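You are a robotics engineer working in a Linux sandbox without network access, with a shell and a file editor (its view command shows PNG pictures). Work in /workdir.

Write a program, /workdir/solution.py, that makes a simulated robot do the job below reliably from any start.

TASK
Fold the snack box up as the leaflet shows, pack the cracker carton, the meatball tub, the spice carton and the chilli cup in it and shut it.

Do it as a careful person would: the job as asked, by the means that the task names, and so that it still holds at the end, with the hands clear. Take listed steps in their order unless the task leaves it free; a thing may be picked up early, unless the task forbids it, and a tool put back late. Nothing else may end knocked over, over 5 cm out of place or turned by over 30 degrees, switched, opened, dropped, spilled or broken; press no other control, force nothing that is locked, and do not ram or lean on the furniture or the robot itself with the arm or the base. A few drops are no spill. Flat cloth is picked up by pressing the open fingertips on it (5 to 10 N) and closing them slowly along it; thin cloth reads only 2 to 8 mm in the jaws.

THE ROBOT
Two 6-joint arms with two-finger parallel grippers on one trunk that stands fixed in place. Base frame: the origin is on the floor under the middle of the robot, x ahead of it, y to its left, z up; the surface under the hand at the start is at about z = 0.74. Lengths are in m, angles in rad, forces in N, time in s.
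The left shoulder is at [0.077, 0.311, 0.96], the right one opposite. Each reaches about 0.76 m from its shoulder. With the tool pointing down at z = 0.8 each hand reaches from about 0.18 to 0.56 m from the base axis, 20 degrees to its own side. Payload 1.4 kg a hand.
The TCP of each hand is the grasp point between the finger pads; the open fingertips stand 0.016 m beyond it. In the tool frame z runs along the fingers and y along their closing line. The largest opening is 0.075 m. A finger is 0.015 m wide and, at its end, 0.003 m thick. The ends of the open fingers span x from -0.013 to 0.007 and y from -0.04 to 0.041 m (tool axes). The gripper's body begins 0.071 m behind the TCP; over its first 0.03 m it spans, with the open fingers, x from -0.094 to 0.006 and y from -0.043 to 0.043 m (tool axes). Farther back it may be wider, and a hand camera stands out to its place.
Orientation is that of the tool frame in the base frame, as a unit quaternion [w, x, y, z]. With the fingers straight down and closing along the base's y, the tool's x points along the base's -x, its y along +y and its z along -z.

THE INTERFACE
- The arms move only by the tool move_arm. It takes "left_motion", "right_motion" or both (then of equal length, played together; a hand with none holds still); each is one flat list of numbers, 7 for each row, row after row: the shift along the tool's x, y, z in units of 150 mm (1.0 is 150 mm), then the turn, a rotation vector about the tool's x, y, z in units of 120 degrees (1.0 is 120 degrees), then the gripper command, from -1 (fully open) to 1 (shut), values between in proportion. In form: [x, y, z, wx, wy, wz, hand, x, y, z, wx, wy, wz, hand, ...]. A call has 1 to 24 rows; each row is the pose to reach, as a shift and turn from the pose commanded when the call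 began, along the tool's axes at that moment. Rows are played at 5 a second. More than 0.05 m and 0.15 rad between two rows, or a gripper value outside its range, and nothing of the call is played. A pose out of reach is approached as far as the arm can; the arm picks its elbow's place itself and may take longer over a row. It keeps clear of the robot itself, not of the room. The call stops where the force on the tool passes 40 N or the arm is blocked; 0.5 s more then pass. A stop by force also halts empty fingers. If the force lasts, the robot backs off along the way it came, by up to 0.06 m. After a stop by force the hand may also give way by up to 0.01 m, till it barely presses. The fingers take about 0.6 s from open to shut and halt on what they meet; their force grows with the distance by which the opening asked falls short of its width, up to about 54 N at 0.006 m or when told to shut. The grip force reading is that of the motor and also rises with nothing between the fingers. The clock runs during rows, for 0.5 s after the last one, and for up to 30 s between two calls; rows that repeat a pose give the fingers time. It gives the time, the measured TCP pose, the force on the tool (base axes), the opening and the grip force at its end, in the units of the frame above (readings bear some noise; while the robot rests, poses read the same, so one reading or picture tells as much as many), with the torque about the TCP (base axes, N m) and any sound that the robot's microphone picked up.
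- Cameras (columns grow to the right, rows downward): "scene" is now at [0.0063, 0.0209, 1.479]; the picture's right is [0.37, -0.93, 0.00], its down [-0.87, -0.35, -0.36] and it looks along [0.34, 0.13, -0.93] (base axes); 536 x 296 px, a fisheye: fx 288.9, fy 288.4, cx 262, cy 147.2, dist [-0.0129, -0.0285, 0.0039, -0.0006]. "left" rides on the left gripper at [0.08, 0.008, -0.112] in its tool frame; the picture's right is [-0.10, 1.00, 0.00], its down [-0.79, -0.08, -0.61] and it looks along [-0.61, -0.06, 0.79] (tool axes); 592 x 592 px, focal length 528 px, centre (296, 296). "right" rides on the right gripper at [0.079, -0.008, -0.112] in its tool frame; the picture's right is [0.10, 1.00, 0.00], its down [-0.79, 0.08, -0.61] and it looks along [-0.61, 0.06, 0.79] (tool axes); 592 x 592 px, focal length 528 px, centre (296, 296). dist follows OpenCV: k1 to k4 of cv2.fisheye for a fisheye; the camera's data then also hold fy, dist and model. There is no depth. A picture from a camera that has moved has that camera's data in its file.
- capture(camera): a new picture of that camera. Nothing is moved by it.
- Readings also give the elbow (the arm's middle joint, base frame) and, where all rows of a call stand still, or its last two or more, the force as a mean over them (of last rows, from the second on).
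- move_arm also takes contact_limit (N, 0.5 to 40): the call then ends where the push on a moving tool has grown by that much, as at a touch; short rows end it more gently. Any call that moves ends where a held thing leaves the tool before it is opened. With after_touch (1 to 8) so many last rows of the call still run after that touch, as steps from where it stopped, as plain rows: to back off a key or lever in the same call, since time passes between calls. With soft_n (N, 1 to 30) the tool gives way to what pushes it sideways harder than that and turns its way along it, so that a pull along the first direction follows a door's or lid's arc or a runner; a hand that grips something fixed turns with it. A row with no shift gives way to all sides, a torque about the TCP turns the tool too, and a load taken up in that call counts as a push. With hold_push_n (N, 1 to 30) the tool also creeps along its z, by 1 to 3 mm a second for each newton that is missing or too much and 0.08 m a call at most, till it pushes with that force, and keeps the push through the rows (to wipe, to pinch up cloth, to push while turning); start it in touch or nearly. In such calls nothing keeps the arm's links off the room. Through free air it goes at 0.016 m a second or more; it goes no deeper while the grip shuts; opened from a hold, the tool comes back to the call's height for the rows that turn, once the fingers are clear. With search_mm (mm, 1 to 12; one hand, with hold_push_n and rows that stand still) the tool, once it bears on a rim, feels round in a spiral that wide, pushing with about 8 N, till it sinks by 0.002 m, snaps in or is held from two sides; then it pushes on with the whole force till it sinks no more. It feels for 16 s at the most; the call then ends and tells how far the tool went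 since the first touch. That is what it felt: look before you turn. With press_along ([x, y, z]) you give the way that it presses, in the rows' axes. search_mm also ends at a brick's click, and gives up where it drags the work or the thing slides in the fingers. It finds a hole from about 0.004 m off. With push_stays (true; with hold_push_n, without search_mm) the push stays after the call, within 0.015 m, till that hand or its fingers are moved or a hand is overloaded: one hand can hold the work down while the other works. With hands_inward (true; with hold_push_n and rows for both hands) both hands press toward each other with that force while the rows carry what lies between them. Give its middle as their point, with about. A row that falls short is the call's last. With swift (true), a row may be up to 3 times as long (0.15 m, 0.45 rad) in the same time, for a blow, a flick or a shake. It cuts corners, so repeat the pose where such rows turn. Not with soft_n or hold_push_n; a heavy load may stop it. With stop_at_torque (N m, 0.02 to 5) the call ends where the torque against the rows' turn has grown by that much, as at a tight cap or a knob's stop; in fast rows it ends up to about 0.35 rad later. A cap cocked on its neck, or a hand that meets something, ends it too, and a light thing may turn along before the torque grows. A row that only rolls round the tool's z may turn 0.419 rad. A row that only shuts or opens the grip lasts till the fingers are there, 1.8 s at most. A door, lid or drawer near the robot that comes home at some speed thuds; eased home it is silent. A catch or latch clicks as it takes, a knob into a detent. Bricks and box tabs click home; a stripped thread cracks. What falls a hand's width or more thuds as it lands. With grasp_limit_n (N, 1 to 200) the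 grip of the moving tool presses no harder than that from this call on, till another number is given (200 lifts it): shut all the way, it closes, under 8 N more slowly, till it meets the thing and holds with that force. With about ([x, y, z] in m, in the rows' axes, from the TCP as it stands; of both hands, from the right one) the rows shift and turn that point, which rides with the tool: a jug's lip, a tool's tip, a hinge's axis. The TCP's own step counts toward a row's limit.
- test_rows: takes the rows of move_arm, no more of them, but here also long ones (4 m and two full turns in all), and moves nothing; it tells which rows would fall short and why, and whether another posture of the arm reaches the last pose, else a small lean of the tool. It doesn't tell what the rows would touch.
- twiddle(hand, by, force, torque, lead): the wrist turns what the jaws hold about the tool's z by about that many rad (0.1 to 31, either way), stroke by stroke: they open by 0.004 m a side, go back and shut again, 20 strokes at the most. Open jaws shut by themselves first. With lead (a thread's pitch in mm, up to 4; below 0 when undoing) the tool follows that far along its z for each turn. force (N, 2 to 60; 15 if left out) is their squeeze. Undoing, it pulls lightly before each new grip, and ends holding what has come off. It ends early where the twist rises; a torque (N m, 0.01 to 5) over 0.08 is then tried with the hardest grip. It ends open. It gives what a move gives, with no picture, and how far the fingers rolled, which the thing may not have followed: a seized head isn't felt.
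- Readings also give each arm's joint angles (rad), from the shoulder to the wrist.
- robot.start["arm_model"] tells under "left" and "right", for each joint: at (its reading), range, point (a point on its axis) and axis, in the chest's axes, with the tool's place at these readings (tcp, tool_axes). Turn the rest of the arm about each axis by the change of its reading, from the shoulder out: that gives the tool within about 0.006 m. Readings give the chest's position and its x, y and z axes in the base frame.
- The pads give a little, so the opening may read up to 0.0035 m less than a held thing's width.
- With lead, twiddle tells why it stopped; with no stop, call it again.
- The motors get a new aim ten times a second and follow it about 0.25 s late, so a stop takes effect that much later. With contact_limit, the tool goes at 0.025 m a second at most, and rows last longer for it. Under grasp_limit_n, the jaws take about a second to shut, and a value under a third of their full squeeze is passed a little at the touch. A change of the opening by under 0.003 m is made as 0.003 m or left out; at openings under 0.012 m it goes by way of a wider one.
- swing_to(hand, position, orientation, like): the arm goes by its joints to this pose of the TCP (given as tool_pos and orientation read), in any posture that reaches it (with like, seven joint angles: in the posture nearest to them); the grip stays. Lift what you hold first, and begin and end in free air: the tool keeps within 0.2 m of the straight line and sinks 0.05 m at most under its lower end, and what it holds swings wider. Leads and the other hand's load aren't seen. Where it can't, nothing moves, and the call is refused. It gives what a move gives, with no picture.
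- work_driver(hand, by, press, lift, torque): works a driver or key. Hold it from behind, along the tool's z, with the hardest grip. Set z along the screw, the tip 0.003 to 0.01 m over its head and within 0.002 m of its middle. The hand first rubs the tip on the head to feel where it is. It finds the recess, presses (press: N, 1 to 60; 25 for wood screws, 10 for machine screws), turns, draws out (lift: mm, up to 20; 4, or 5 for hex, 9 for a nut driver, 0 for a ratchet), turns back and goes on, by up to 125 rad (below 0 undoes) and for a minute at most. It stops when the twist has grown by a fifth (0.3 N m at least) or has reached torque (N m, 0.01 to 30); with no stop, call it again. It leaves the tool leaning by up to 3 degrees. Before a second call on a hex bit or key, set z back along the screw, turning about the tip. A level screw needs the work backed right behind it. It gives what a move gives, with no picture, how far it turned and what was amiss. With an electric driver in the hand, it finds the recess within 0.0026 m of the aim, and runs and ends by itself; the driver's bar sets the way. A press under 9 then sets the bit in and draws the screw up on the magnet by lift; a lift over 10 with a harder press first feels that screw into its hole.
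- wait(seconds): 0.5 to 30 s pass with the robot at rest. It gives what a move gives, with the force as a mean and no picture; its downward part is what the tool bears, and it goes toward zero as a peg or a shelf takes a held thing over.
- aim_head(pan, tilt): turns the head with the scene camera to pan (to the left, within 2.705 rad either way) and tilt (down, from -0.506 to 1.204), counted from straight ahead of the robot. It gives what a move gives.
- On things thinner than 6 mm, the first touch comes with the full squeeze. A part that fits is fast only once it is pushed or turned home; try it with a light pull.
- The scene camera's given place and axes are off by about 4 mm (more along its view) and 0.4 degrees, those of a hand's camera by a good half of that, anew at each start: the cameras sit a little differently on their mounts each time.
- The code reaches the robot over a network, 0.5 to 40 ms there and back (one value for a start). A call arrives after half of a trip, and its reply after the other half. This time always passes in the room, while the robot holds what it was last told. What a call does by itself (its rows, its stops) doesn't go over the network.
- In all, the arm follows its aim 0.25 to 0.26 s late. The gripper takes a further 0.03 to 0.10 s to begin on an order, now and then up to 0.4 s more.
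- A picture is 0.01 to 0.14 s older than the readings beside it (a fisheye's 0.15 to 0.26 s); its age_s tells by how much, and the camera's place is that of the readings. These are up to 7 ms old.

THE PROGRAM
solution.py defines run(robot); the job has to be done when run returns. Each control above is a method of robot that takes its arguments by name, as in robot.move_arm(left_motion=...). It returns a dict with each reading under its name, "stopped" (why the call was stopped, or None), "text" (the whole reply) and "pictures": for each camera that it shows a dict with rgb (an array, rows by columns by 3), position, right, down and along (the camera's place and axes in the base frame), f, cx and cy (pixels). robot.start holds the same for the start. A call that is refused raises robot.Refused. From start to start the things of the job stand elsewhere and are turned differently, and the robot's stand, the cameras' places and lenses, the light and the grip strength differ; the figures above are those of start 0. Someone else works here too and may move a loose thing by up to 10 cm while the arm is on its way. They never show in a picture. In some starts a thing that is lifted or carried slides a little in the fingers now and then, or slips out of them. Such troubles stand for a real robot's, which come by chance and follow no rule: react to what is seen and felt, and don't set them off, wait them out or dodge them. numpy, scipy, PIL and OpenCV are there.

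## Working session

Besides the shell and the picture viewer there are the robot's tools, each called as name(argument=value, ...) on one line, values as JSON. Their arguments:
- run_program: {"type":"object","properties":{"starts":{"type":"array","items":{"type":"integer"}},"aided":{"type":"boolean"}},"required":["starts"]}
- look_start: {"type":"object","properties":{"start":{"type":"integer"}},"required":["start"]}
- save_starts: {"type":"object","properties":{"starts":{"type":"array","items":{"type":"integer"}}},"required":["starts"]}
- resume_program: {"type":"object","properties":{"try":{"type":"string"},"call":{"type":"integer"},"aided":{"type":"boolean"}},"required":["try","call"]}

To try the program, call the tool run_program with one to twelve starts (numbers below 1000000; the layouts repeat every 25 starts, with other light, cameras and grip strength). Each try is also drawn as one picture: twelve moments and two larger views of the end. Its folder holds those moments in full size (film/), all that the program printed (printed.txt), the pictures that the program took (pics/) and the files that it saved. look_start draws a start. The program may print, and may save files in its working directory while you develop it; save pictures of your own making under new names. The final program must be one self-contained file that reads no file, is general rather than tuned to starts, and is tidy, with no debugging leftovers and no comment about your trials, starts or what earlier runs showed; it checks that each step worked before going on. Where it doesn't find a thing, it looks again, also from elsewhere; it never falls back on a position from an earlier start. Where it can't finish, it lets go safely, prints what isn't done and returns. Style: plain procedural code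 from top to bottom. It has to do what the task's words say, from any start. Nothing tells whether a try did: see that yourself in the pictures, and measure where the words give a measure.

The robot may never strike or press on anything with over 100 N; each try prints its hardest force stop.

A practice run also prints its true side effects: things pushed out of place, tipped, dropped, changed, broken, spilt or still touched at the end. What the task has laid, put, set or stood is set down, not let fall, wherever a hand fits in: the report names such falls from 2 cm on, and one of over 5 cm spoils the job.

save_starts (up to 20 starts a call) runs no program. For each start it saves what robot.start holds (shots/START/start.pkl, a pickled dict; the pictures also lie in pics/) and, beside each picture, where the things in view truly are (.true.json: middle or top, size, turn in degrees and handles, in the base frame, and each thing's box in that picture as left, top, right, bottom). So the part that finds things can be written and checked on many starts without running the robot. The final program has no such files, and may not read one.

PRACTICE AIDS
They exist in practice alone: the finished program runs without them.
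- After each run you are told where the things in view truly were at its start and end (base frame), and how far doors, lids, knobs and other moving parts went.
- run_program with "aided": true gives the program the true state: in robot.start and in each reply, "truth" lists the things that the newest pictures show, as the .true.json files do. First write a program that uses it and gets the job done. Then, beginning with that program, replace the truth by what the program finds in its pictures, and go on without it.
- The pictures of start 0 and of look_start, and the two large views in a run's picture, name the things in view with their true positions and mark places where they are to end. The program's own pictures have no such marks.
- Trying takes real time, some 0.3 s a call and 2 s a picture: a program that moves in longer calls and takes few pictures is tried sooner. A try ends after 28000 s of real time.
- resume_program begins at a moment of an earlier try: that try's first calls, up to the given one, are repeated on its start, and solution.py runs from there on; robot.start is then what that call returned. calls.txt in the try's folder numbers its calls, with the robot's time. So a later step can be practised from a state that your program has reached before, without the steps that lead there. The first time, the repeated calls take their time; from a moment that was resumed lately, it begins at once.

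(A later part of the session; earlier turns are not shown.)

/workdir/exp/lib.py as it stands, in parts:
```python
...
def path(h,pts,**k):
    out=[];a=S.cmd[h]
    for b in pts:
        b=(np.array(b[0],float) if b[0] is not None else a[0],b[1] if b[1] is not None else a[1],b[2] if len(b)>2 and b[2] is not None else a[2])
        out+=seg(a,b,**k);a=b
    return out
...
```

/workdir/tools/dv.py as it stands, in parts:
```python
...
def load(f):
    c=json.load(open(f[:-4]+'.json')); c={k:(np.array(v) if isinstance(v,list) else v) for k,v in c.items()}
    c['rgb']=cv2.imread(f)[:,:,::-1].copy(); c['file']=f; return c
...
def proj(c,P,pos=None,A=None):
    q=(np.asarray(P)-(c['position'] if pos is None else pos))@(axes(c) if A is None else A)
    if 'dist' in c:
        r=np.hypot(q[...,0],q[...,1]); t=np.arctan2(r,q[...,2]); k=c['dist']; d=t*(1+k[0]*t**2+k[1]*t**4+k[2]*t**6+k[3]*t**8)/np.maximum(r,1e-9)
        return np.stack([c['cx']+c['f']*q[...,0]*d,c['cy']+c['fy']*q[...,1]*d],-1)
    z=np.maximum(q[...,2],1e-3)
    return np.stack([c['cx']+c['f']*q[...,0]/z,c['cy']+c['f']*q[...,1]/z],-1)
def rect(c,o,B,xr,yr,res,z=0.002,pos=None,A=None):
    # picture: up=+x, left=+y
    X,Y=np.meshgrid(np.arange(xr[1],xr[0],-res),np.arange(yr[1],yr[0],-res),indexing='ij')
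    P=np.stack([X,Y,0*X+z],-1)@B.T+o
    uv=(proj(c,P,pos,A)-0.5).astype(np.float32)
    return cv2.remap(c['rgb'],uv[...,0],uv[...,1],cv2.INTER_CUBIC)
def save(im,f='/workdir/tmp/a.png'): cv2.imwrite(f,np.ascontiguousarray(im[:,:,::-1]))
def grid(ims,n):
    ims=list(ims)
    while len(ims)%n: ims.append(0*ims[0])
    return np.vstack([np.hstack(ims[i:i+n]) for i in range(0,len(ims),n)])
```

```bash
cd /workdir; cat src/h_fold.py; cat tools/ls.sh tools/ed.py; ls tools exp exp2
```

```text
# ------------------------------------------------------------------ folding


def lift_side(end):
    """Hook the back ear between the fingertips, edge to edge, and tip it up; its side comes along."""
    s, y = ENDS[end], -104

    def hooked(tip, tilt, width, finger, down=0.0, squeeze=0):
        return at(tip, lean(0, -s * tilt), width, finger, (0, 0, -down), squeeze)

    arrive("right", hooked((s * 145, y, 60), -4, 66, s))
    hold_front()
    move("right", [hooked((s * 145, y, 22), -4, 66, s)], rest=2, grasp_limit_n=7.5)
    move("right", [hooked((s * 145, y, 1), -4, 66, s), hooked((s * 145, y, 0), -4, 66, s, 3)], step=4)
    floor = to_box(read_tip("right", s))[2]
    work({"right": [at((s * 138, y, floor), lean(0, 4 * s), 66, s, (-2 * s, 0, -2))]}, firm=3, close=3)
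    outer = vec(*to_box(read_tip("right", s))[:2], floor)
    closing = zip(np.r_[np.arange(66, 42, -2.5), 43.5, 43.5, 43.5], [-3.5, -2.7, -1.9, -1, 0] + [1] * 8, [2, 5, 9] + [12] * 10)
    play({"right": [hooked(outer, -4, 66, s, 3, 66)] + [hooked(outer + [-s * width, 0, 2], tilt, width, -s, down, width)
                                                       for width, tilt, down in closing]})
    inner = vec(*to_box(read_tip("right", s))[:2], floor) - 43 * s * X
    for _ in range(4):
        if read_width("right") > 41:
            move("right", [hooked(inner, 1, 43, -s, 9, 43)], step=4, rest=2, grasp_limit_n=22)
        if read_width("right") < 43.5:
            break
    if not 41 < read_width("right") < 44:
        raise Trouble("the fingertips did not catch the " + end + " side")
    inner = vec(*to_box(read_tip("right", -s))[:2], floor + 1)
    move("right", [hooked(inner, 6, 43, -s, 12, 43)], turn=3)
    for tilt, down in ((12, 8), (25, 2), (40, 2), (48, 2)):
        move("right", [hooked(inner + tilt / 12 * Z, tilt, 43, -s, down, 43)], turn=4)
    inner, up = to_box(read_tip("right", -s)), -lean(0, -s * 48)[:, 2]
    move("right", [hooked(inner + Z, 48, 43, -s, 0, 43)], rest=1)
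    move("right", [hooked(inner + out * up + rise * Z, tilt, width, -s)
                   for out, rise, tilt, width in ((2, 0, 48, 48), (10, 0, 45, 50), (20, 8, 36, 50), (20, 45, 10, 50))], step=10)
    S["angles"][end + " side"] = 20
    let_go("left")


def raise_side(end):
    """Sweep the lifted side up by its edge, turn it far inward in the jaws and press its crease."""
    s, name, y = ENDS[end], end + " side", -40
    now, aslant = S["angles"][name], 82
    deep = min(19, 49 * np.sin(np.radians(now)) - 2)

    def behind_edge(angle, width, push=0.0):
        axes = lean(0, s * (90 - aslant))
        tip = on_panel(name, (s * 140.4, y, 0), {name: angle}) + deep * axes[:, 2]
        return at(tip, axes, width, s, push * vec(-s, 0, 0.15), 5 * (width == 2))

    def on_face(angle, tool, width=2, push=(0, 0)):
        tip = on_panel(name, (s * (140.4 - deep), y, 0), {name: angle})
        return at(tip, lean(0, s * (90 - tool)), width, s, push[0] * rot(Y, s * push[1]) @ -Z, 5 * (width == 2))

    arrive("right", moved(behind_edge(now, 45), (9 * s, 0, 55)))
    hold_front()
    move("right", [moved(behind_edge(now, 45), (9 * s, 0, 12))], grasp_limit_n=50)
    move("right", [moved(behind_edge(now, 45), 8 * s * X), behind_edge(now, 45, 1.5)], step=4)
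    sweep = [behind_edge(*values) for values in np.linspace((now, 45, 2.2), (max(now, 66), 22, 3), 12)]
    closing = [behind_edge(aslant, width, 2.5) for width in (15, 8, 2, 2, 2, 2, 2)]
    play(braced("right", sweep + closing))
    if not 0.8 < read_width("right") < 4:
        raise Trouble("the jaws did not catch the " + name)
    move("right", [on_face(angle, angle, push=(2, 0)) for angle in np.linspace(aslant, 130, 7)])
    pressing = steps(S["aim"]["right"], [on_face(130, 130, 2, (7, 30)), on_face(132, 132, 27, (10, 30)), on_face(135, 105, 30, (11, 27)),
                                         on_face(140, 80, 30, (14, 20)), on_face(152, 76, 30, (22, 15))], 10, 5.5)
    play(braced("right", pressing + pressing[-1:] * 3))
    play(braced("right", steps(pressing[-1], [on_face(135, 80, 30, (5, 25)), on_face(115, 85, 30), on_face(85, 90, 35)], 8, 5.5)))
    S["angles"][name] = 85
    move("right", [moved(S["aim"]["right"], 40 * Z)])
    let_go("left")


def crease(grip, peak, hold, giving=None):
    """Pinch a panel, turn it about its crease up to the peak and ease it back; other panels give by so many degrees."""
    name, now, rest = grip[0], dict(S["angles"]), 0.55 * peak - 3

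    def turned(angle, width=2):
        share = np.clip((angle - 60) / (peak - 60), 0, 1)
        return pinching(grip, {name: angle, **{other: now[other] + share * by for other, by in (giving or {}).items()}}, width)

    take(grip, 40, opening=35, hold=hold)
    move("right", [turned(angle) for angle in np.r_[np.linspace(now[name], peak, 16), np.linspace(peak, rest, 8)]], turn=8)
    S["angles"][name] = rest
    move("right", [turned(rest, 25)], rest=1)
    move("right", [backed(turned(rest, 25), 40)], step=20)
    let_go("left")


def flatten(name, spot, along, slant, flip, away, hold):
    """Set the jaws across the V of a panel and its parent and shut them, so that the crease keeps a right angle.

    spot lies on the crease; the fingers point along it, slanted toward the V's opening, and come from the direction away.
    """
    parent, hinge, out, outline = PANELS[name]
    out, length, now = vec(*out, 0), max((vec(*outline) - hinge) @ out), S["angles"][name]
    turn, shift = panel_frames(S["angles"])[parent]

    def astride(angle, extra=0, force=0, back=0):
        gape = np.radians(180 - angle)
        low, high = -31 * out, (length if length < 45 else 31) * (Z * np.sin(gape) - out * np.cos(gape))
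        split = max(np.arctan2((high - low) @ out, (high - low) @ Z), gape / 4)
        closing, opening = out * np.sin(split) + Z * np.cos(split), Z * np.sin(split) - out * np.cos(split)
        deep = max(low @ opening, high @ opening) + 5
        first, last = -deep * np.tan(split) - 1.2, min(length, deep / np.cos(gape - split)) * np.sin(gape - split) + 1.2
        tip = vec(*spot, CARD / 2) + (deep - 6) * opening + (first + last) / 2 * closing + back * away
        axes = facing(along * np.cos(np.radians(slant)) + opening * np.sin(np.radians(slant)), flip * np.cross(along, opening))
        return at(turn @ tip + shift, turn @ axes, min(OPEN, last - first + extra), 0, -force * turn @ out)

    arrive("right", astride(now, 20, back=55))
    hold()
    move("right", [astride(now, 12)], grasp_limit_n=45)
    play({"right": [astride(angle, force=1.8) for angle in np.arange(now, 174, 6)] + [dict(astride(174, force=1), squeeze=8)] * 3})
    play({"right": [astride(angle) for angle in (160, 145, 130, 115, 100)] + [astride(88, 15)] * 2})
    S["angles"][name] = 92
    move("right", [astride(88, 15, back=55)])
    let_go("left")


def turn_front_ear(end):
    s, side = ENDS[end], end + " side"
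    spot = (-70 * s, 170, 2)
    axes = reaching("left", spot, 112, 34, -90) if s > 0 else reaching("left", spot, 90, 34)
    crease((end + " front ear", (s * 122, 123), 90 + 90 * s, -1), 152, lambda: press("left", spot, axes, 12),
           {side: max(0, 88 - S["angles"][side])})


def raise_front_wall():
    """The right hand tips the box, the left fingers slip under the inner wall's edge and push the front wall up."""
    grip = side_grip("far", -50, -22)
    take(grip, 40)
    held, pivot, tipping = S["aim"]["right"], from_box([0, -324, 0]), rot(rot(Z, S["box"][2]) @ X, 5)
    move("right", [dict(held, tip=pivot + tipping @ (held["tip"] - pivot) + 6 * Z, axes=tipping @ held["axes"])], step=10)
    set_jaws("left", 0)
    swing("left", at((0, 212, 60), tilted(-30, 42)))
    move("left", [at((0, 205, 20), tilted(-30, 42))], step=10)
    move("left", [at((0, 166, 12), tilted(-30, 42))], step=5)
    move("right", [held, pinching(grip, {"far side": 84}, force=-14 * Z)], step=10)

    def on_arc(angle, radius, by, inward):
        out, up = rot(X, angle) @ Y, rot(X, angle) @ Z
        return at(BASE_Y * Y + radius * out, tilted(-30, by), force=2 * up - inward * out)

    arc = ((8, 88, 42, 0.8), (26, 84, 42, 0.8), (47, 78, 40, 0.6), (65, 75, 36, 0.3), (80, 74, 33, 0), (98, 75, 30, 0))
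    play(braced("left", steps(S["aim"]["left"], [on_arc(*values) for values in arc], 7, 5.5)))
    shove("left", [on_arc(*arc[-1])], 4)
    move("left", [dict(on_arc(angle, 75, by, 0), force=0 * Z) for angle, by in ((80, 33), (60, 42), (45, 42))], step=10)
    move("left", [at((0, 175, 65), tilted(-30, 42))])
    S["angles"].update({"front wall": 48, **curled(15)})
    let_go("right")


def roll_front_wall():
    """Stand the front wall up and roll the inner wall over the ears, down into the box."""
    grip, now = side_grip("far", -50, -22), S["angles"]

    def rolling(wall, curl, off=0):
        slope = wall + curl
        folds = {"front wall": wall, "wall top": min(90, 0.85 * curl), "inner wall": curl - min(90, 0.85 * curl)}
        tip, inside = (on_panel("inner wall", (0, 174, z - off), folds) for z in (-1, 0))
        by, width, force = (np.interp(slope, (60, 105, 118, 135, 150, 165, 180, 195), values) for values in (
            (42, 28, 28, 22, 16, 10, 5, 0), (0, 0, 5, 25, 45, 55, 55, 50), (1, 2, 3, 3, 5, 5, 6, 4)))
        return at(tip, tilted(-30, by), width, -1, (off == 0) * force * (inside - tip))

    wall, curl = now["front wall"], min(105, now["wall top"] + now["inner wall"])
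    take(grip, 40)
    move("right", [pinching(grip, {"far side": 84}, force=-14 * Z)], step=10)
    arrive("left", rolling(wall, curl, 40))
    move("left", [rolling(wall, curl, 5)], step=10)
    shove("left", [rolling(angle, curl) for angle in np.linspace(wall, 90, 6)], 5)
    move("right", [pinching(grip, {"far side": 89}, force=-16 * Z)], step=10)
    for angle in np.linspace(curl, 105, 7)[1:]:
        shove("left", [rolling(90, angle)], 9)
    S["angles"].update(ROLLED)
    for z, width, force in ((36, 44, 5), (28, 39, 4), (18, 35, 4), (7, 31, 1)):
        shove("left", [at((0, 83 - width, z), tilted(-30, 0), width, -1, -force * Z)], 12, close=3)
    seat_tabs()


def reseat_tabs():
    take(side_grip("far", -50, -22), 40)
    move("right", [dict(S["aim"]["right"], force=-16 * Z)])
    arrive("left", at((0, 78, 80), tilted(-30, 0), 30))
    move("left", [at((0, 78, 8), tilted(-30, 0), 30)], step=15)
    seat_tabs()


def seat_tabs():
    """Shut the jaws on the rolled wall, draw its inner half down and press on its top till both tabs click into their slots."""
    axes, heard = tilted(-30, 0), S["clicks"]
    for _ in range(4):
        if read_width("left") > 11:
            move("left", [at((0, 82, 7), axes, 9, 1, -Z, 9)], rest=5, grasp_limit_n=50)
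    if read_width("left") > 11:
        raise Trouble("the inner wall does not lie against the front wall")
    for width, squeeze in ((9, 9), (13, 0), (17, 0)):
        play(braced("left", [at((0, 73, 10), axes, width, -1, (0, 5, -5), squeeze)] * 2))
    play(braced("left", steps(S["aim"]["left"], [at((0, 66, 10), axes, 24, -1)], 3, 5)))
    move("left", [at((0, 78, 75), axes, 24)])
    set_jaws("left", 0)
    goal = at((0, 75, 53), tilted(-20, 10))
    move("left", [moved(goal, 15 * Z)])
    for force in (8, 14, 22):
        if force == 8 or S["clicks"] < heard + 2:
            move("left", [goal, dict(goal, force=-force * Z)][force > 8:], step=5, rest=2)
    S["seated"] = S["clicks"] >= heard + 2
    let_go("left")
    let_go("right")


def turn_back_ear(end):
    s = ENDS[end]
    crease((end + " back ear", (s * 122, -121), 90 + 90 * s, 1), 150, hold_wall_top)


def flatten_back_ear(end):
    s = ENDS[end]
    flatten(end + " back ear", (s * 120.5, -EAR_Y), -s * X, 0, s, s * X, hold_wall_top)


def raise_back_wall():
    """Pitch the box up about its back crease; the table holds the back wall down."""
    take(side_grip("far", -45, 37, 27), 55, room=60, opening=25)
    held, pivot, axis = S["aim"]["right"], from_box([0, -BASE_Y, 1]), rot(Z, S["box"][2]) @ X

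    def pitched(angle, down):
        return dict(held, tip=pivot + rot(axis, angle) @ (held["tip"] - pivot), axes=rot(axis, angle) @ held["axes"], force=-down * Z)

    move("right", [pitched(angle, min(5, angle / 12)) for angle in np.r_[6:91:6, 83:54:-7]])
    move("right", [pitched(angle, 0) for angle in np.linspace(50, 0, 8)])
    S["angles"].update({"back wall": 27, "lid": 4})
    let_go("right")


def raise_lid():
    """Pinch the flap, stand the lid upright and push down along it, which creases it at the back wall."""
    grip, wall, lid = ("flap", (0, -308), 34, 1), S["angles"]["back wall"], S["angles"]["lid"]

    def standing(wall_angle, slope, force=(0, 0, 0), width=2):
        return pinching(grip, {"back wall": wall_angle, "lid": slope - wall_angle}, width, force)

    take(grip, 40, room=55, opening=50, hold=hold_wall_top)
    move("right", [standing(*angles) for angles in np.linspace((wall, wall + lid), (50, 90), 9)[1:]])
    move("right", [standing(angle, slope, -down * Z) for angle, slope, down in (
        (30, 90, 1), (15, 90, 3), (5, 90, 4), (5, 102, 4), (5, 90, 3), (15, 90, 1), (40, 90, 0), (27, 80, 0))])
    S["angles"].update({"back wall": 23, "lid": 43})
    move("right", [standing(27, 80, width=30)], rest=1)
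    move("right", [backed(standing(27, 80, width=30), 45)], step=20)
    let_go("left")


def turn_wing(end):
    s = ENDS[end]
    crease((end + " wing", (s * 116, -248), 90 if s > 0 else 62, 1), 112, hold_wall)


def flatten_wing(end):
    s = ENDS[end]
    flatten(end + " wing", (s * WING_X, -240), Y, 25 * (s < 0), s, unit(s * X - Z), hold_wall)


def turn_flap():
    crease(("flap", (0, -308), 54, 1), 118, lambda: hold_wall_top(10, 50, 16), {"lid": -10, "back wall": -13})
#!/bin/bash
# compact logs: ls.sh RUN [from-pattern]
for d in /workdir/runs/$1_start*; do echo "== ${d##*_}"; sed -n "/${2:-.}/,\$p" $d/log.txt | grep -v ' cal \|^ *$' | sed -E 's/ z[01] t0//; s/\| off \[[^]]*\]//; s/ [A-Za-z]+=-?[012]\b//g; s/ +[0-9]+s$//; s/t=[0-9]+ //; s/ +/ /g; s/stopped in row//; s/Trying again: the//' | cut -c1-${3:-150}; done
def sub(p,*pairs):
    p='/workdir/'+(p if '/' in p else 'src/'+p); s=open(p).read()
    for a,b in pairs:
        assert s.count(a)==1,(p,a,s.count(a)); s=s.replace(a,b)
    open(p,'w').write(s)
def between(p,a,b,new):
    p='/workdir/'+(p if '/' in p else 'src/'+p); s=open(p).read(); i=s.index(a); j=s.index(b,i) if b else len(s)
    open(p,'w').write(s[:i]+new+s[j:])
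exp:
__pycache__
dev.py
e1.py
e10.py
e11.py
e12.py
e2.py
e3.py
e4.py
e5.py
e6.py
e7.py
e8.py
e9.py
f1.py
f2.py
f3.py
g1.py
g2.py
g3.py
g4.py
g5.py
g6.py
g7.py
g8.py
h1.py
h2.py
h3.py
h4.py
h5.py
h6.py
h7.py
h8.py
h9.py
i1.py
i2.py
i3.py
i4.py
i5.py
i6.py
i7.py
i8.py
i9.py
j1.py
j2.py
j3.py
j4.py
j5.py
j6.py
j7.py
j8.py
lib.py
ops.py

exp2:
__pycache__
dev.py

tools:
__pycache__
ba.py
bodyfit.py
cal1.py
cal2.py
cal3.py
cal5.py
cal6.py
cal7.py
crop.py
dry.py
dry2.py
dv.py
ed.py
edgefit.py
feas.py
fixv.py
flatfit.py
fo.py
geom.py
guard.py
guardfit.py
hl.py
kin.py
kin0.py
l2.sh
last.sh
lay2.py
layouts.py
lg.sh
ls.sh
lv.py
mkcal.py
off.py
ov.py
pics.py
pl.py
stiff.py
t.py
tips.py
```

```bash
cd /workdir; ls shots/4 shots/4/pics; python3 - <<'E'
import json,glob
for f in glob.glob('/workdir/shots/4/pics/*scene.true.json'):
    for t in json.load(open(f)):
        if 'snack' not in str(t.get('name')): print(t)
E
```

```text
shots/4:
pics
start.pkl

shots/4/pics:
000_left.json
000_left.png
000_left.true.json
000_right.json
000_right.png
000_right.true.json
000_scene.json
000_scene.png
000_scene.true.jsonTraceback (most recent call last):
  File "<stdin>", line 4, in <module>
AttributeError: 'str' object has no attribute 'get'
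```

```bash
cd /workdir; cat exp/j6.py exp/j8.py; cat tools/feas.py tools/dry2.py
```

```text
import sys; sys.path.insert(0,'/workdir/exp')
from j5 import *
def on_bw(b,lam,w,F=0,r=43,off=2,x=-10,Fz=0):
    ch={'back wall':b}; p=on_panel('back wall',(x,-81.5-r,-off),ch)
    return at(p,rot(X,lam)@tilted(-15,0,90),w,-1,(0,F,Fz))
def rear(): return to_box(read_tip(h,-1))
def duo(g,share=0.45):
    L=dict(S['aim'][l],force=-16*Z-share*g['force']*[1,1,0]); return play({h:[g],l:[L]})
def bw_push():
    b0=S['angles']['back wall']
    move(h,[dict(S['aim'][h],width=8,squeeze=0)]); g=on_bw(b0,57,8,off=1); swing(h,shifted(g,(0,-45,8))); move(h,[shifted(g,(0,-15,0))],step=10)
    F=0.5
    for b in(b0+8,40,50,60,70,78,84,90):
        for _ in range(4):
            g=on_bw(b,57+min(9,(b-b0)/4),8,F,Fz=-0.25*F); duo(g); miss=to_box(g['tip'])[1]-rear()[1]
            F=np.clip(F+0.2*miss,0,10)
            if miss<2: break
        rep(h,'%.0f F %.1f miss %.1f'%(b,F,miss),-1)
        if b in(50,70,90): cap('left')
    mark('bw up'); F=min(F,8)
    for lam,w in((60,20),(55,35),(48,50),(42,60),(36,62)):
        duo(on_bw(90,lam,w,F,r=38,Fz=-3)); rep(h,lam,-1)
    cap('left'); truth('scene'); mark('lid down')
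def run(robot):
    start(robot,('082',471)); S['leaflet']=600
    try: bw_push()
    except Exception as e: print('FAIL',e); raise
    finally: finish()
import sys; sys.path.insert(0,'/workdir/exp')
from j7 import *
def straddle(z,F,Fz,lam=30,w=68):
    return at([-12,-84+w*np.cos(np.radians(lam)),z],rot(X,lam)@tilted(-15,0,90),w,1,(0,F,-Fz))
def tuck():
    back=at([-12,-85,35],rot(X,38)@tilted(-15,0,90),64,-1); R=tilted(-10,50,90); t=to_box(read_tip(l)); x=-12
    move(h,[dict(back,force=1.5*Y)]); rep(h,'right',-1)
    move(l,[at(t,R,0),at(t+[0,6,6],R,0),at([x,115,70],R,0),at([x,110,100],R,0)],step=12)
    truth('scene'); print(angles())
    for y,z in((92,94),(84,86),(74,81),(64,78),(54,76),(53,67),(54,58)):
        m=work({l:[at([x,y,z],R,0)],h:[back]},firm=4.5,close=3); rep(l,'%d %d m %.1f'%(y,z,m)); rep(h,'',-1)
        if y==54: cap('left')
    mark('tucked'); F=min(4,read_push(l)@-Y); g=at([x,58,58],R,0,0,(0,-F,0))
    for z,Fz,lam in((68,2,34),(62,5,30),(58,7,28),(55,9,26)):
        play({l:[g],h:[straddle(z,F,Fz,lam)]}); rep(h,'down',1); rep(l)
    cap('left'); t=to_box(read_tip(l))
    for f in(0.5,0): play({l:[at([x,t[1]+(76-t[1])*(1-f),60],R,0,0,-f*F*Y)],h:[straddle(53,f*F,9,26)]})
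    move(l,[at([10,100,70],R,0),at([10,100,100],R,0)],step=12); truth('scene'); print(angles()); cap('left')
    R=tilted(-10,30,90); move(l,[at([0,58,105],R,0)]); move(l,[at([0,58,70],R,0),at([0,58,60],R,0,0,(0,0,-4)),at([0,58,52],R,0,0,(0,0,-10))],step=6,rest=1); rep(l,'press')
    g=dict(S['aim'][h],force=0*Z); move(h,[g,shifted(g,(0,-12,10)),shifted(g,(0,-40,60))],step=12); rep(l,'right off')
    lift_off(l,60); cap('left'); truth('scene'); print(angles()); call('wait',seconds=10); truth('scene'); print(angles())
def run(robot):
    start(robot,('083',502)); S['leaflet']=600
    try: tuck()
    except Exception as e: print('FAIL',e); raise
    finally: finish()
"feas.py 'step(args)' 'angles' xs ys yaws : kinematic/guard warnings over box poses"
import sys; A_=sys.argv; sys.argv=['x','[]']; exec(open('/workdir/tools/dry2.py').read())
g['swing']=lambda h,goal,rest=0:(S['aim'].update({h:goal}),S['sent'].update({h:links(h,joints_for(h,goal))[3:]}),settle(h,goal))
st=pickle.load(open('/workdir/shots/4/start.pkl','rb')); st['text']=''
for code in A_[1].split(';'):
  print('==',code)
  for x in eval(A_[3]):
    for y in eval(A_[4]):
      for yaw in eval(A_[5]):
        S.clear(); W.clear(); D.update(n=0,log=[],truth={}); begin(R(st)); S['things']={}; S['box']=vec(x,y,yaw); S['angles']=dict.fromkeys(CREASES,0.); S['angles'].update({NM[k]:v for k,v in eval('dict(%s)'%A_[2]).items()})
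        for h in HANDS: g['swing'](h,PARKED[h])
        try: exec(code,g)
        except Trouble as e: warn('TROUBLE '+str(e),0)
        o={}
        for (w,k),v in W.items(): o[k]=min(o.get(k,(1e9,)),(round(v),w.split('>')[0].split(':')[-1]))
        if o: print(x,y,yaw,'|',', '.join('%s %d@%s'%(k.replace('limit ',''),*v) for k,v in o.items()))
"""kinematic dry run of the src program over the saved layouts, with the guard model"""
import sys,os,json; os.environ['DRY']='1'
sys.path[:0]=['/workdir/tools','/workdir/exp2']
import dev,guard as G,kin
from dev import *
g=vars(dev); os.makedirs('/workdir/tmp/dry',exist_ok=True); os.chdir('/workdir/tmp/dry')
W={}
def warn(kind,val):
    k=(where().split('>',1)[-1] if where().startswith('bring') else where(),kind); W[k]=min(W.get(k,1e9),val)
def quat(R): q=Rotation.from_matrix(R).as_quat(); return [q[3],*q[:3]]
def settle(h,goal):
    tcp,ax=links(h,joints_for(h,goal))[3:]; S['reply'].update({h+'_tool_pos':tcp/1000,h+'_orientation':quat(ax),h+'_gripper_width':goal['width']/1000,h+'_grasp_force':0})
def play(ways,*a,**k):
    P={h:commands(h,w) for h,w in ways.items()}; tree=KDTree(np.vstack(list(S['things'].values()))) if S['things'] else None; free='swing' in where()
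    for i in range(len(next(iter(ways.values())))):
        for h in ways: S['sent'][h],S['aim'][h]=P[h][i],ways[h][i]
        c={h:(S['sent'][h][0]/1000,S['sent'][h][1],max(0,S['aim'][h]['width']-S['aim'][h]['squeeze'])/1000) for h in HANDS}
        for h in ways:
            q=joints_at(h,*S['sent'][h]); m=min((q-JOINT_LOW).min(),(JOINT_HIGH-q).min(),(q[2]-0.3)/2)
            if m<0.03: warn(h+' limit j%d'%(1+np.argmin(np.minimum(q-JOINT_LOW,JOINT_HIGH-q)-[0,0,.27,0,0,0])),np.degrees(m)); continue
            try:
                b=G.bodygap(h,*c[h])
                if b<12: warn(h+' body',b)
            except TypeError: warn(h+' ik',0)
            if tree and not free:
                m,r=arm_balls(h,joints_for(h,ways[h][i]),ways[h][i]['width'],true=True); d=(tree.query(m)[0]-r).min()
                if d<5: warn(h+' things',d)
        try:
            a_=G.armgap(c['left'],c['right'])
            if a_<12: warn('arms',a_)
        except TypeError: pass
    for h in ways: settle(h,ways[h][-1])
class R:
    class Refused(Exception): pass
    def __init__(s,st): s.start=st
    def __getattr__(s,a): return lambda **k:{'text':''}
def arrive(h,goal):
    set_jaws(h,goal['width']); swing(h,goal)
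def look(*a): park()
def survey():
    n=CUR[0]; f=f'/workdir/tmp/lay{n}.pkl'; S['angles']=dict.fromkeys(CREASES,0.); S['box']=vec(400,-200,0)
    if not os.path.exists(f):
        v=view_of('scene',S['robot'].start['pictures']['scene']); pickle.dump((search_box(v,range(-180,180,3))[0],find_table_edge(v),find_board(v),find_leaflet(v)),open(f,'wb'))
    S['box'],S['edge'],S['board'],L=pickle.load(open(f,'rb')); S['things']={'leaflet':L,'board':board_points(35)}; park()
    if n in(2,14,17,21): S['things']['leaflet']=leaflet_points(max(560,S['edge']+390),-180,0,*np.mgrid[-0.5:0.51:0.025,0:1.01:0.025].reshape(2,-1))
CUR=[0]
def attempt(panels,step,*a):
    try: step(*a)
    except Trouble as e: warn(step.__name__+' TROUBLE '+str(e),0); raise
    park()
    if step is slide:
        P=card_points(); warn('slid to %s'%S['box'].round(),0) if (abs(S['box']-a[0])>(20,20,8)).any() else 0
_wb=ways_with_box
def ways_with_box(hands,place):
    first=S['box']; t=KDTree(np.vstack([board_points(5)]+[S['things'].get('leaflet',board_points(5))]))
    for S['box'] in np.linspace(first,place,12)[1:]:
        d=t.query(card_points(30))[0].min()
        if d<15: warn('card to things',d)
    S['box']=first; return _wb(hands,place)
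g.update(play=play,arrive=arrive,look=look,survey=survey,learn_hands=lambda c:None,attempt=attempt,ways_with_box=ways_with_box,read_push=lambda *a:np.zeros(3))
if len(sys.argv)>2: exec(open(sys.argv[2]).read())
A={}
for n in eval(sys.argv[1]):
    CUR[0]=n; W.clear(); S.clear(); st=pickle.load(open(f'/workdir/shots/{n}/start.pkl','rb')); st['text']=''
    D.update(n=0,log=[],truth={},marks={},fold=0,first=0,cheat=False,stop=os.environ.get('STOP'))
    try: run(R(st))
    except Trouble as e:
        if 'dev stop' not in str(e): print(n,'FAIL',e,state())
    for k,v in W.items(): A.setdefault(k,[]).append(f'{n}:{v:.0f}')
for k,v in A.items(): print(k[0][-70:],'|',k[1],'|',' '.join(v))
```

```bash
cd /workdir; python3 - <<'E'
import json,glob
d=json.load(open('/workdir/shots/4/pics/000_scene.true.json'))
print(type(d), list(d)[:5] if isinstance(d,dict) else '')
for t in (d if isinstance(d,list) else [x for v in d.values() if isinstance(v,list) for x in v]):
    if isinstance(t,dict) and ('snack' not in str(t.get('name')) or t['name']=='snack box'): print(t)
E
cat tools/dv.py | head -40
```

```text
<class 'dict'> ['time_s', 'things']
{'name': 'snack box', 'centre': [0.392, -0.187, 0.741], 'size': [0.183, 0.163, 0.003], 'yaw': -180.0, 'tilt': 0, 'foot_top_z': [0.74, 0.743], 'box': [230, 178, 301, 240]}
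{'name': 'cracker carton', 'centre': [0.344, 0.103, 0.761], 'size': [0.066, 0.044, 0.024], 'yaw': 144.0, 'tilt': 0, 'foot_top_z': [0.749, 0.773], 'box': [159, 235, 186, 264]}
{'name': 'meatball tub', 'centre': [0.513, 0.233, 0.762], 'size': [0.056, 0.056, 0.026], 'yaw': 144.0, 'tilt': 0, 'foot_top_z': [0.749, 0.775], 'box': [111, 202, 131, 221]}
{'name': 'spice carton', 'centre': [0.437, 0.128, 0.76], 'size': [0.052, 0.036, 0.022], 'yaw': 144.0, 'tilt': 0, 'foot_top_z': [0.749, 0.771], 'box': [146, 213, 167, 235]}
{'name': 'chilli cup', 'centre': [0.414, 0.225, 0.761], 'size': [0.044, 0.044, 0.024], 'yaw': 144.0, 'tilt': 0, 'foot_top_z': [0.749, 0.773], 'box': [120, 230, 137, 247]}
{'name': 'goods board', 'centre': [0.426, 0.173, 0.746], 'size': [0.17, 0.3, 0.012], 'yaw': 144.0, 'tilt': 0, 'foot_top_z': [0.74, 0.752], 'box': [92, 196, 203, 276]}
import numpy as np,cv2,json,glob,pickle,sys,os
sys.path.insert(0,'/workdir/tools')
from kin import *
np.set_printoptions(precision=3,suppress=True,linewidth=200)
def mat(q): return Rot.from_quat([q[1],q[2],q[3],q[0]]).as_matrix()
def rv(R): return Rot.from_matrix(R).as_rotvec()
def ex(v): return Rot.from_rotvec(v).as_matrix()
def load(f):
    c=json.load(open(f[:-4]+'.json')); c={k:(np.array(v) if isinstance(v,list) else v) for k,v in c.items()}
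    c['rgb']=cv2.imread(f)[:,:,::-1].copy(); c['file']=f; return c
def axes(c):
    u,_,v=np.linalg.svd(np.c_[c['right'],c['down'],c['along']]); return u@v
def proj(c,P,pos=None,A=None):
    q=(np.asarray(P)-(c['position'] if pos is None else pos))@(axes(c) if A is None else A)
    if 'dist' in c:
        r=np.hypot(q[...,0],q[...,1]); t=np.arctan2(r,q[...,2]); k=c['dist']; d=t*(1+k[0]*t**2+k[1]*t**4+k[2]*t**6+k[3]*t**8)/np.maximum(r,1e-9)
        return np.stack([c['cx']+c['f']*q[...,0]*d,c['cy']+c['fy']*q[...,1]*d],-1)
    z=np.maximum(q[...,2],1e-3)
    return np.stack([c['cx']+c['f']*q[...,0]/z,c['cy']+c['f']*q[...,1]/z],-1)
def rect(c,o,B,xr,yr,res,z=0.002,pos=None,A=None):
    # picture: up=+x, left=+y
    X,Y=np.meshgrid(np.arange(xr[1],xr[0],-res),np.arange(yr[1],yr[0],-res),indexing='ij')
    P=np.stack([X,Y,0*X+z],-1)@B.T+o
    uv=(proj(c,P,pos,A)-0.5).astype(np.float32)
    return cv2.remap(c['rgb'],uv[...,0],uv[...,1],cv2.INTER_CUBIC)
def save(im,f='/workdir/tmp/a.png'): cv2.imwrite(f,np.ascontiguousarray(im[:,:,::-1]))
def grid(ims,n):
    ims=list(ims)
    while len(ims)%n: ims.append(0*ims[0])
    return np.vstack([np.hstack(ims[i:i+n]) for i in range(0,len(ims),n)])
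```

```bash
cd /workdir; cat > tmp/g1.py <<'E'
import sys,json; sys.path.insert(0,'/workdir/tools'); from dv import *
ims=[]
for n in range(25):
    T={t['name']:t for t in json.load(open(f'/workdir/shots/{n}/pics/000_scene.true.json'))['things']}
    c=load(f'/workdir/shots/{n}/pics/000_scene.png'); b=T.get('goods board')
    if b is None: print(n,'no board'); continue
    o=np.array([*b['centre'][:2],0.771]); B=ex([0,0,np.radians(b['yaw'])])
    ims.append(rect(c,o,B,(-.11,.11),(-.17,.17),.0014,z=0)[:157,:242])
    print(n,b['centre'][:2],b['yaw'],[(k[:2],*np.round(1000*(np.array(t['centre'])-o)@B)[:2].astype(int).tolist(),round((t['yaw']-b['yaw']+180)%360-180),) for k,t in T.items() if k.split()[0] in('cracker','meatball','spice','chilli')],{tuple(t['size']) for k,t in T.items() if k.split()[0] in('cracker','meatball','spice','chilli')}-{(0.066, 0.044, 0.024),(0.056, 0.056, 0.026),(0.052, 0.036, 0.022),(0.044, 0.044, 0.024)} or '')
save(grid(ims,5))
E
python3 tmp/g1.py | cut -c1-170
```

```text
0 [0.437, 0.133] 27.0 [('cr', 25, 105, 0), ('me', -34, -100, 0), ('sp', -35, 30, 0), ('ch', 40, -35, 0)] 
1 [0.494, 0.11] 101.0 [('cr', 26, 105, 0), ('me', -36, -100, 0), ('sp', -35, 30, 0), ('ch', 39, -35, 0)] 
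2 [0.497, 0.321] -153.0 [('cr', 25, 105, 0), ('me', -35, -100, 0), ('sp', -35, 30, 0), ('ch', 40, -35, 0)] 
3 [0.486, 0.178] -99.0 [('cr', 25, 105, 0), ('me', -36, -100, 0), ('sp', -35, 30, 0), ('ch', 40, -35, 0)] 
4 [0.426, 0.173] 144.0 [('cr', 25, 105, 0), ('me', -35, -100, 0), ('sp', -35, 30, 0), ('ch', 40, -35, 0)] 
5 no board
6 [0.447, 0.265] 5.0 [('cr', 25, 105, 0), ('me', -36, -99, 0), ('sp', -36, 30, 0), ('ch', 39, -35, 0)] 
7 [0.538, 0.188] 98.0 [('cr', 25, 105, 0), ('me', -34, -100, 0), ('sp', -35, 30, 0), ('ch', 41, -35, 0)] 
8 [0.529, 0.123] 70.0 [('cr', 25, 105, 0), ('me', -35, -100, 0), ('sp', -35, 30, 0), ('ch', 39, -35, 0)] 
9 [0.464, 0.249] 178.0 [('cr', 25, 105, 0), ('me', -35, -100, 0), ('sp', -35, 30, 0), ('ch', 40, -35, 0)] 
10 no board
11 [0.483, 0.171] -114.0 [('cr', 24, 105, 0), ('me', -35, -100, 0), ('sp', -35, 30, 0), ('ch', 40, -35, 0)] 
12 no board
13 no board
14 [0.482, 0.217] 76.0 [('cr', 26, 105, 0), ('me', -35, -99, 0), ('sp', -34, 31, 0), ('ch', 40, -35, 0)] 
15 no board
16 [0.449, 0.182] -83.0 [('cr', 25, 105, 0), ('me', -36, -99, 0), ('sp', -36, 31, 0), ('ch', 39, -35, 0)] 
17 [0.467, 0.209] 150.0 [('cr', 24, 105, 0), ('me', -35, -100, 0), ('sp', -36, 30, 0), ('ch', 40, -35, 0)] 
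18 no board
19 no board
20 no board
21 no board
22 no board
23 [0.468, 0.081] 2.0 [('cr', 25, 105, 0), ('me', -36, -100, 0), ('sp', -35, 30, 0), ('ch', 40, -34, 0)] 
24 [0.43, 0.192] 93.0 [('cr', 26, 105, 0), ('me', -36, -99, 0), ('sp', -35, 30, 0), ('ch', 39, -35, 0)] 
```

View /workdir/tmp/a.png

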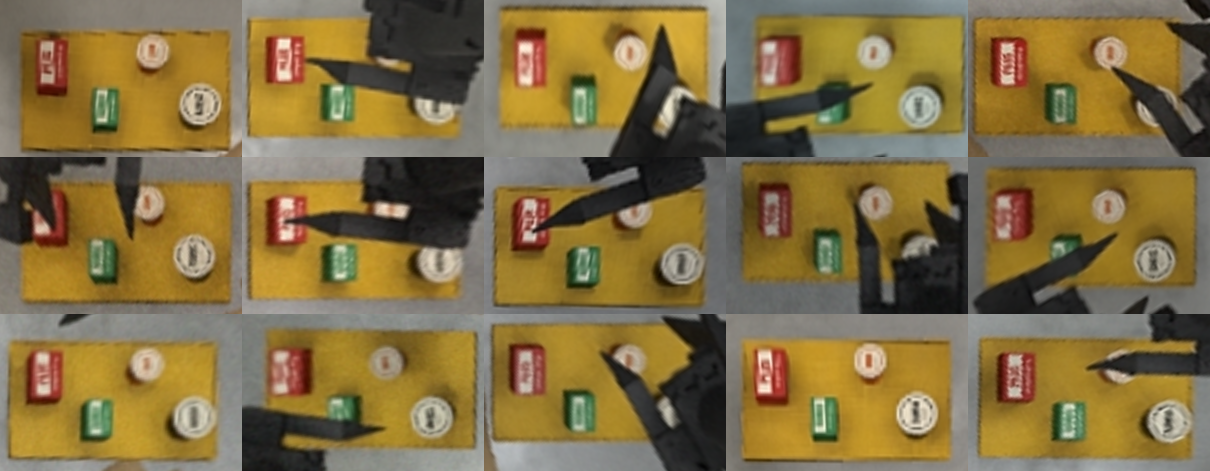

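```bash
cd /workdir; cat > tmp/g2.py <<'E'
import sys,json; sys.path.insert(0,'/workdir/tools'); from dv import *
ims=[]
for n in range(25):
  for cam in('left','right'):
    T={t['name']:t for t in json.load(open(f'/workdir/shots/{n}/pics/000_{cam}.true.json'))['things']}
    c=load(f'/workdir/shots/{n}/pics/000_{cam}.png')
    for k,t in T.items():
        if k.split()[0] in('cracker','meatball','spice','chilli'):
            uv=proj(c,t['centre'])
            if 50<uv[0]<540 and 50<uv[1]<430:
                ims.append((k,cv2.getRectSubPix(c['rgb'],(150,150),tuple(uv.astype(float))),n))
ims.sort(key=lambda x:x[0]); print([(k[:2],n) for k,_,n in ims])
save(grid([i for _,i,_ in ims][:32],8))
E
python3 tmp/g2.py
```

```text
[('ch', 0), ('ch', 1), ('ch', 2), ('ch', 3), ('ch', 4), ('ch', 5), ('ch', 6), ('ch', 7), ('ch', 8), ('ch', 9), ('ch', 11), ('ch', 12), ('ch', 14), ('ch', 16), ('ch', 16), ('ch', 17), ('ch', 18), ('ch', 23), ('ch', 24), ('cr', 1), ('cr', 2), ('cr', 2), ('cr', 3), ('cr', 3), ('cr', 4), ('cr', 6), ('cr', 7), ('cr', 8), ('cr', 9), ('cr', 9), ('cr', 11), ('cr', 14), ('cr', 16), ('cr', 17), ('cr', 18), ('cr', 20), ('cr', 24), ('me', 0), ('me', 1), ('me', 2), ('me', 3), ('me', 4), ('me', 5), ('me', 6), ('me', 6), ('me', 7), ('me', 8), ('me', 8), ('me', 9), ('me', 11), ('me', 14), ('me', 16), ('me', 17), ('me', 20), ('me', 21), ('me', 23), ('me', 24), ('me', 24), ('sp', 1), ('sp', 2), ('sp', 3), ('sp', 4), ('sp', 5), ('sp', 6), ('sp', 7), ('sp', 8), ('sp', 9), ('sp', 11), ('sp', 13), ('sp', 14), ('sp', 16), ('sp', 17), ('sp', 18), ('sp', 20), ('sp', 24)]
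```

View /workdir/tmp/a.png

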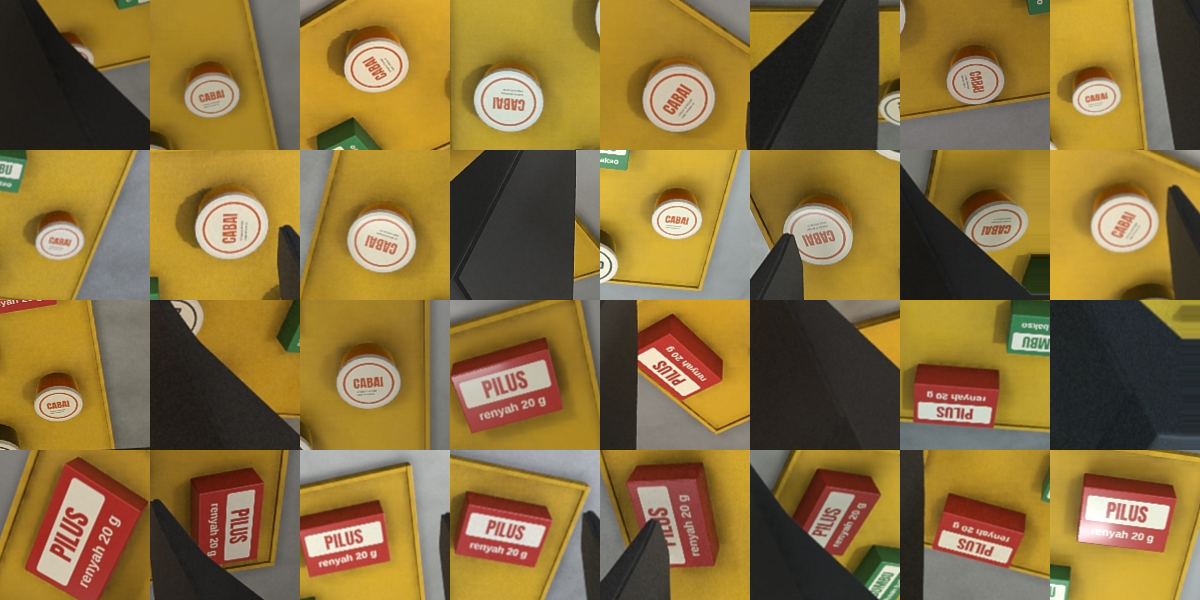

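```bash
cd /workdir; cat > tmp/g3.py <<'E'
import sys,json; sys.path.insert(0,'/workdir/tools'); from dv import *
ims=[]
for k,n in(('cracker carton',9),('spice carton',9),('meatball tub',9),('chilli cup',9)):
  best=[]
  for n in range(25):
    T={t['name']:t for t in json.load(open(f'/workdir/shots/{n}/pics/000_left.true.json'))['things']}
    if k not in T: continue
    t=T[k]; c=load(f'/workdir/shots/{n}/pics/000_left.png'); o=np.array([*t['centre'][:2],t['foot_top_z'][1]])
    im=rect(c,o,ex([0,0,np.radians(t['yaw'])]),(-.06,.06),(-.06,.06),.0004,z=0)[:300,:300]
    d=np.linalg.norm(c['position']-o); best.append(((im.max(2)<45).mean()*3+d,im))
  ims.append(sorted(best,key=lambda b:b[0])[0][1])
save(grid(ims,4))
E
python3 tmp/g3.py
```

```text
(no output)
```

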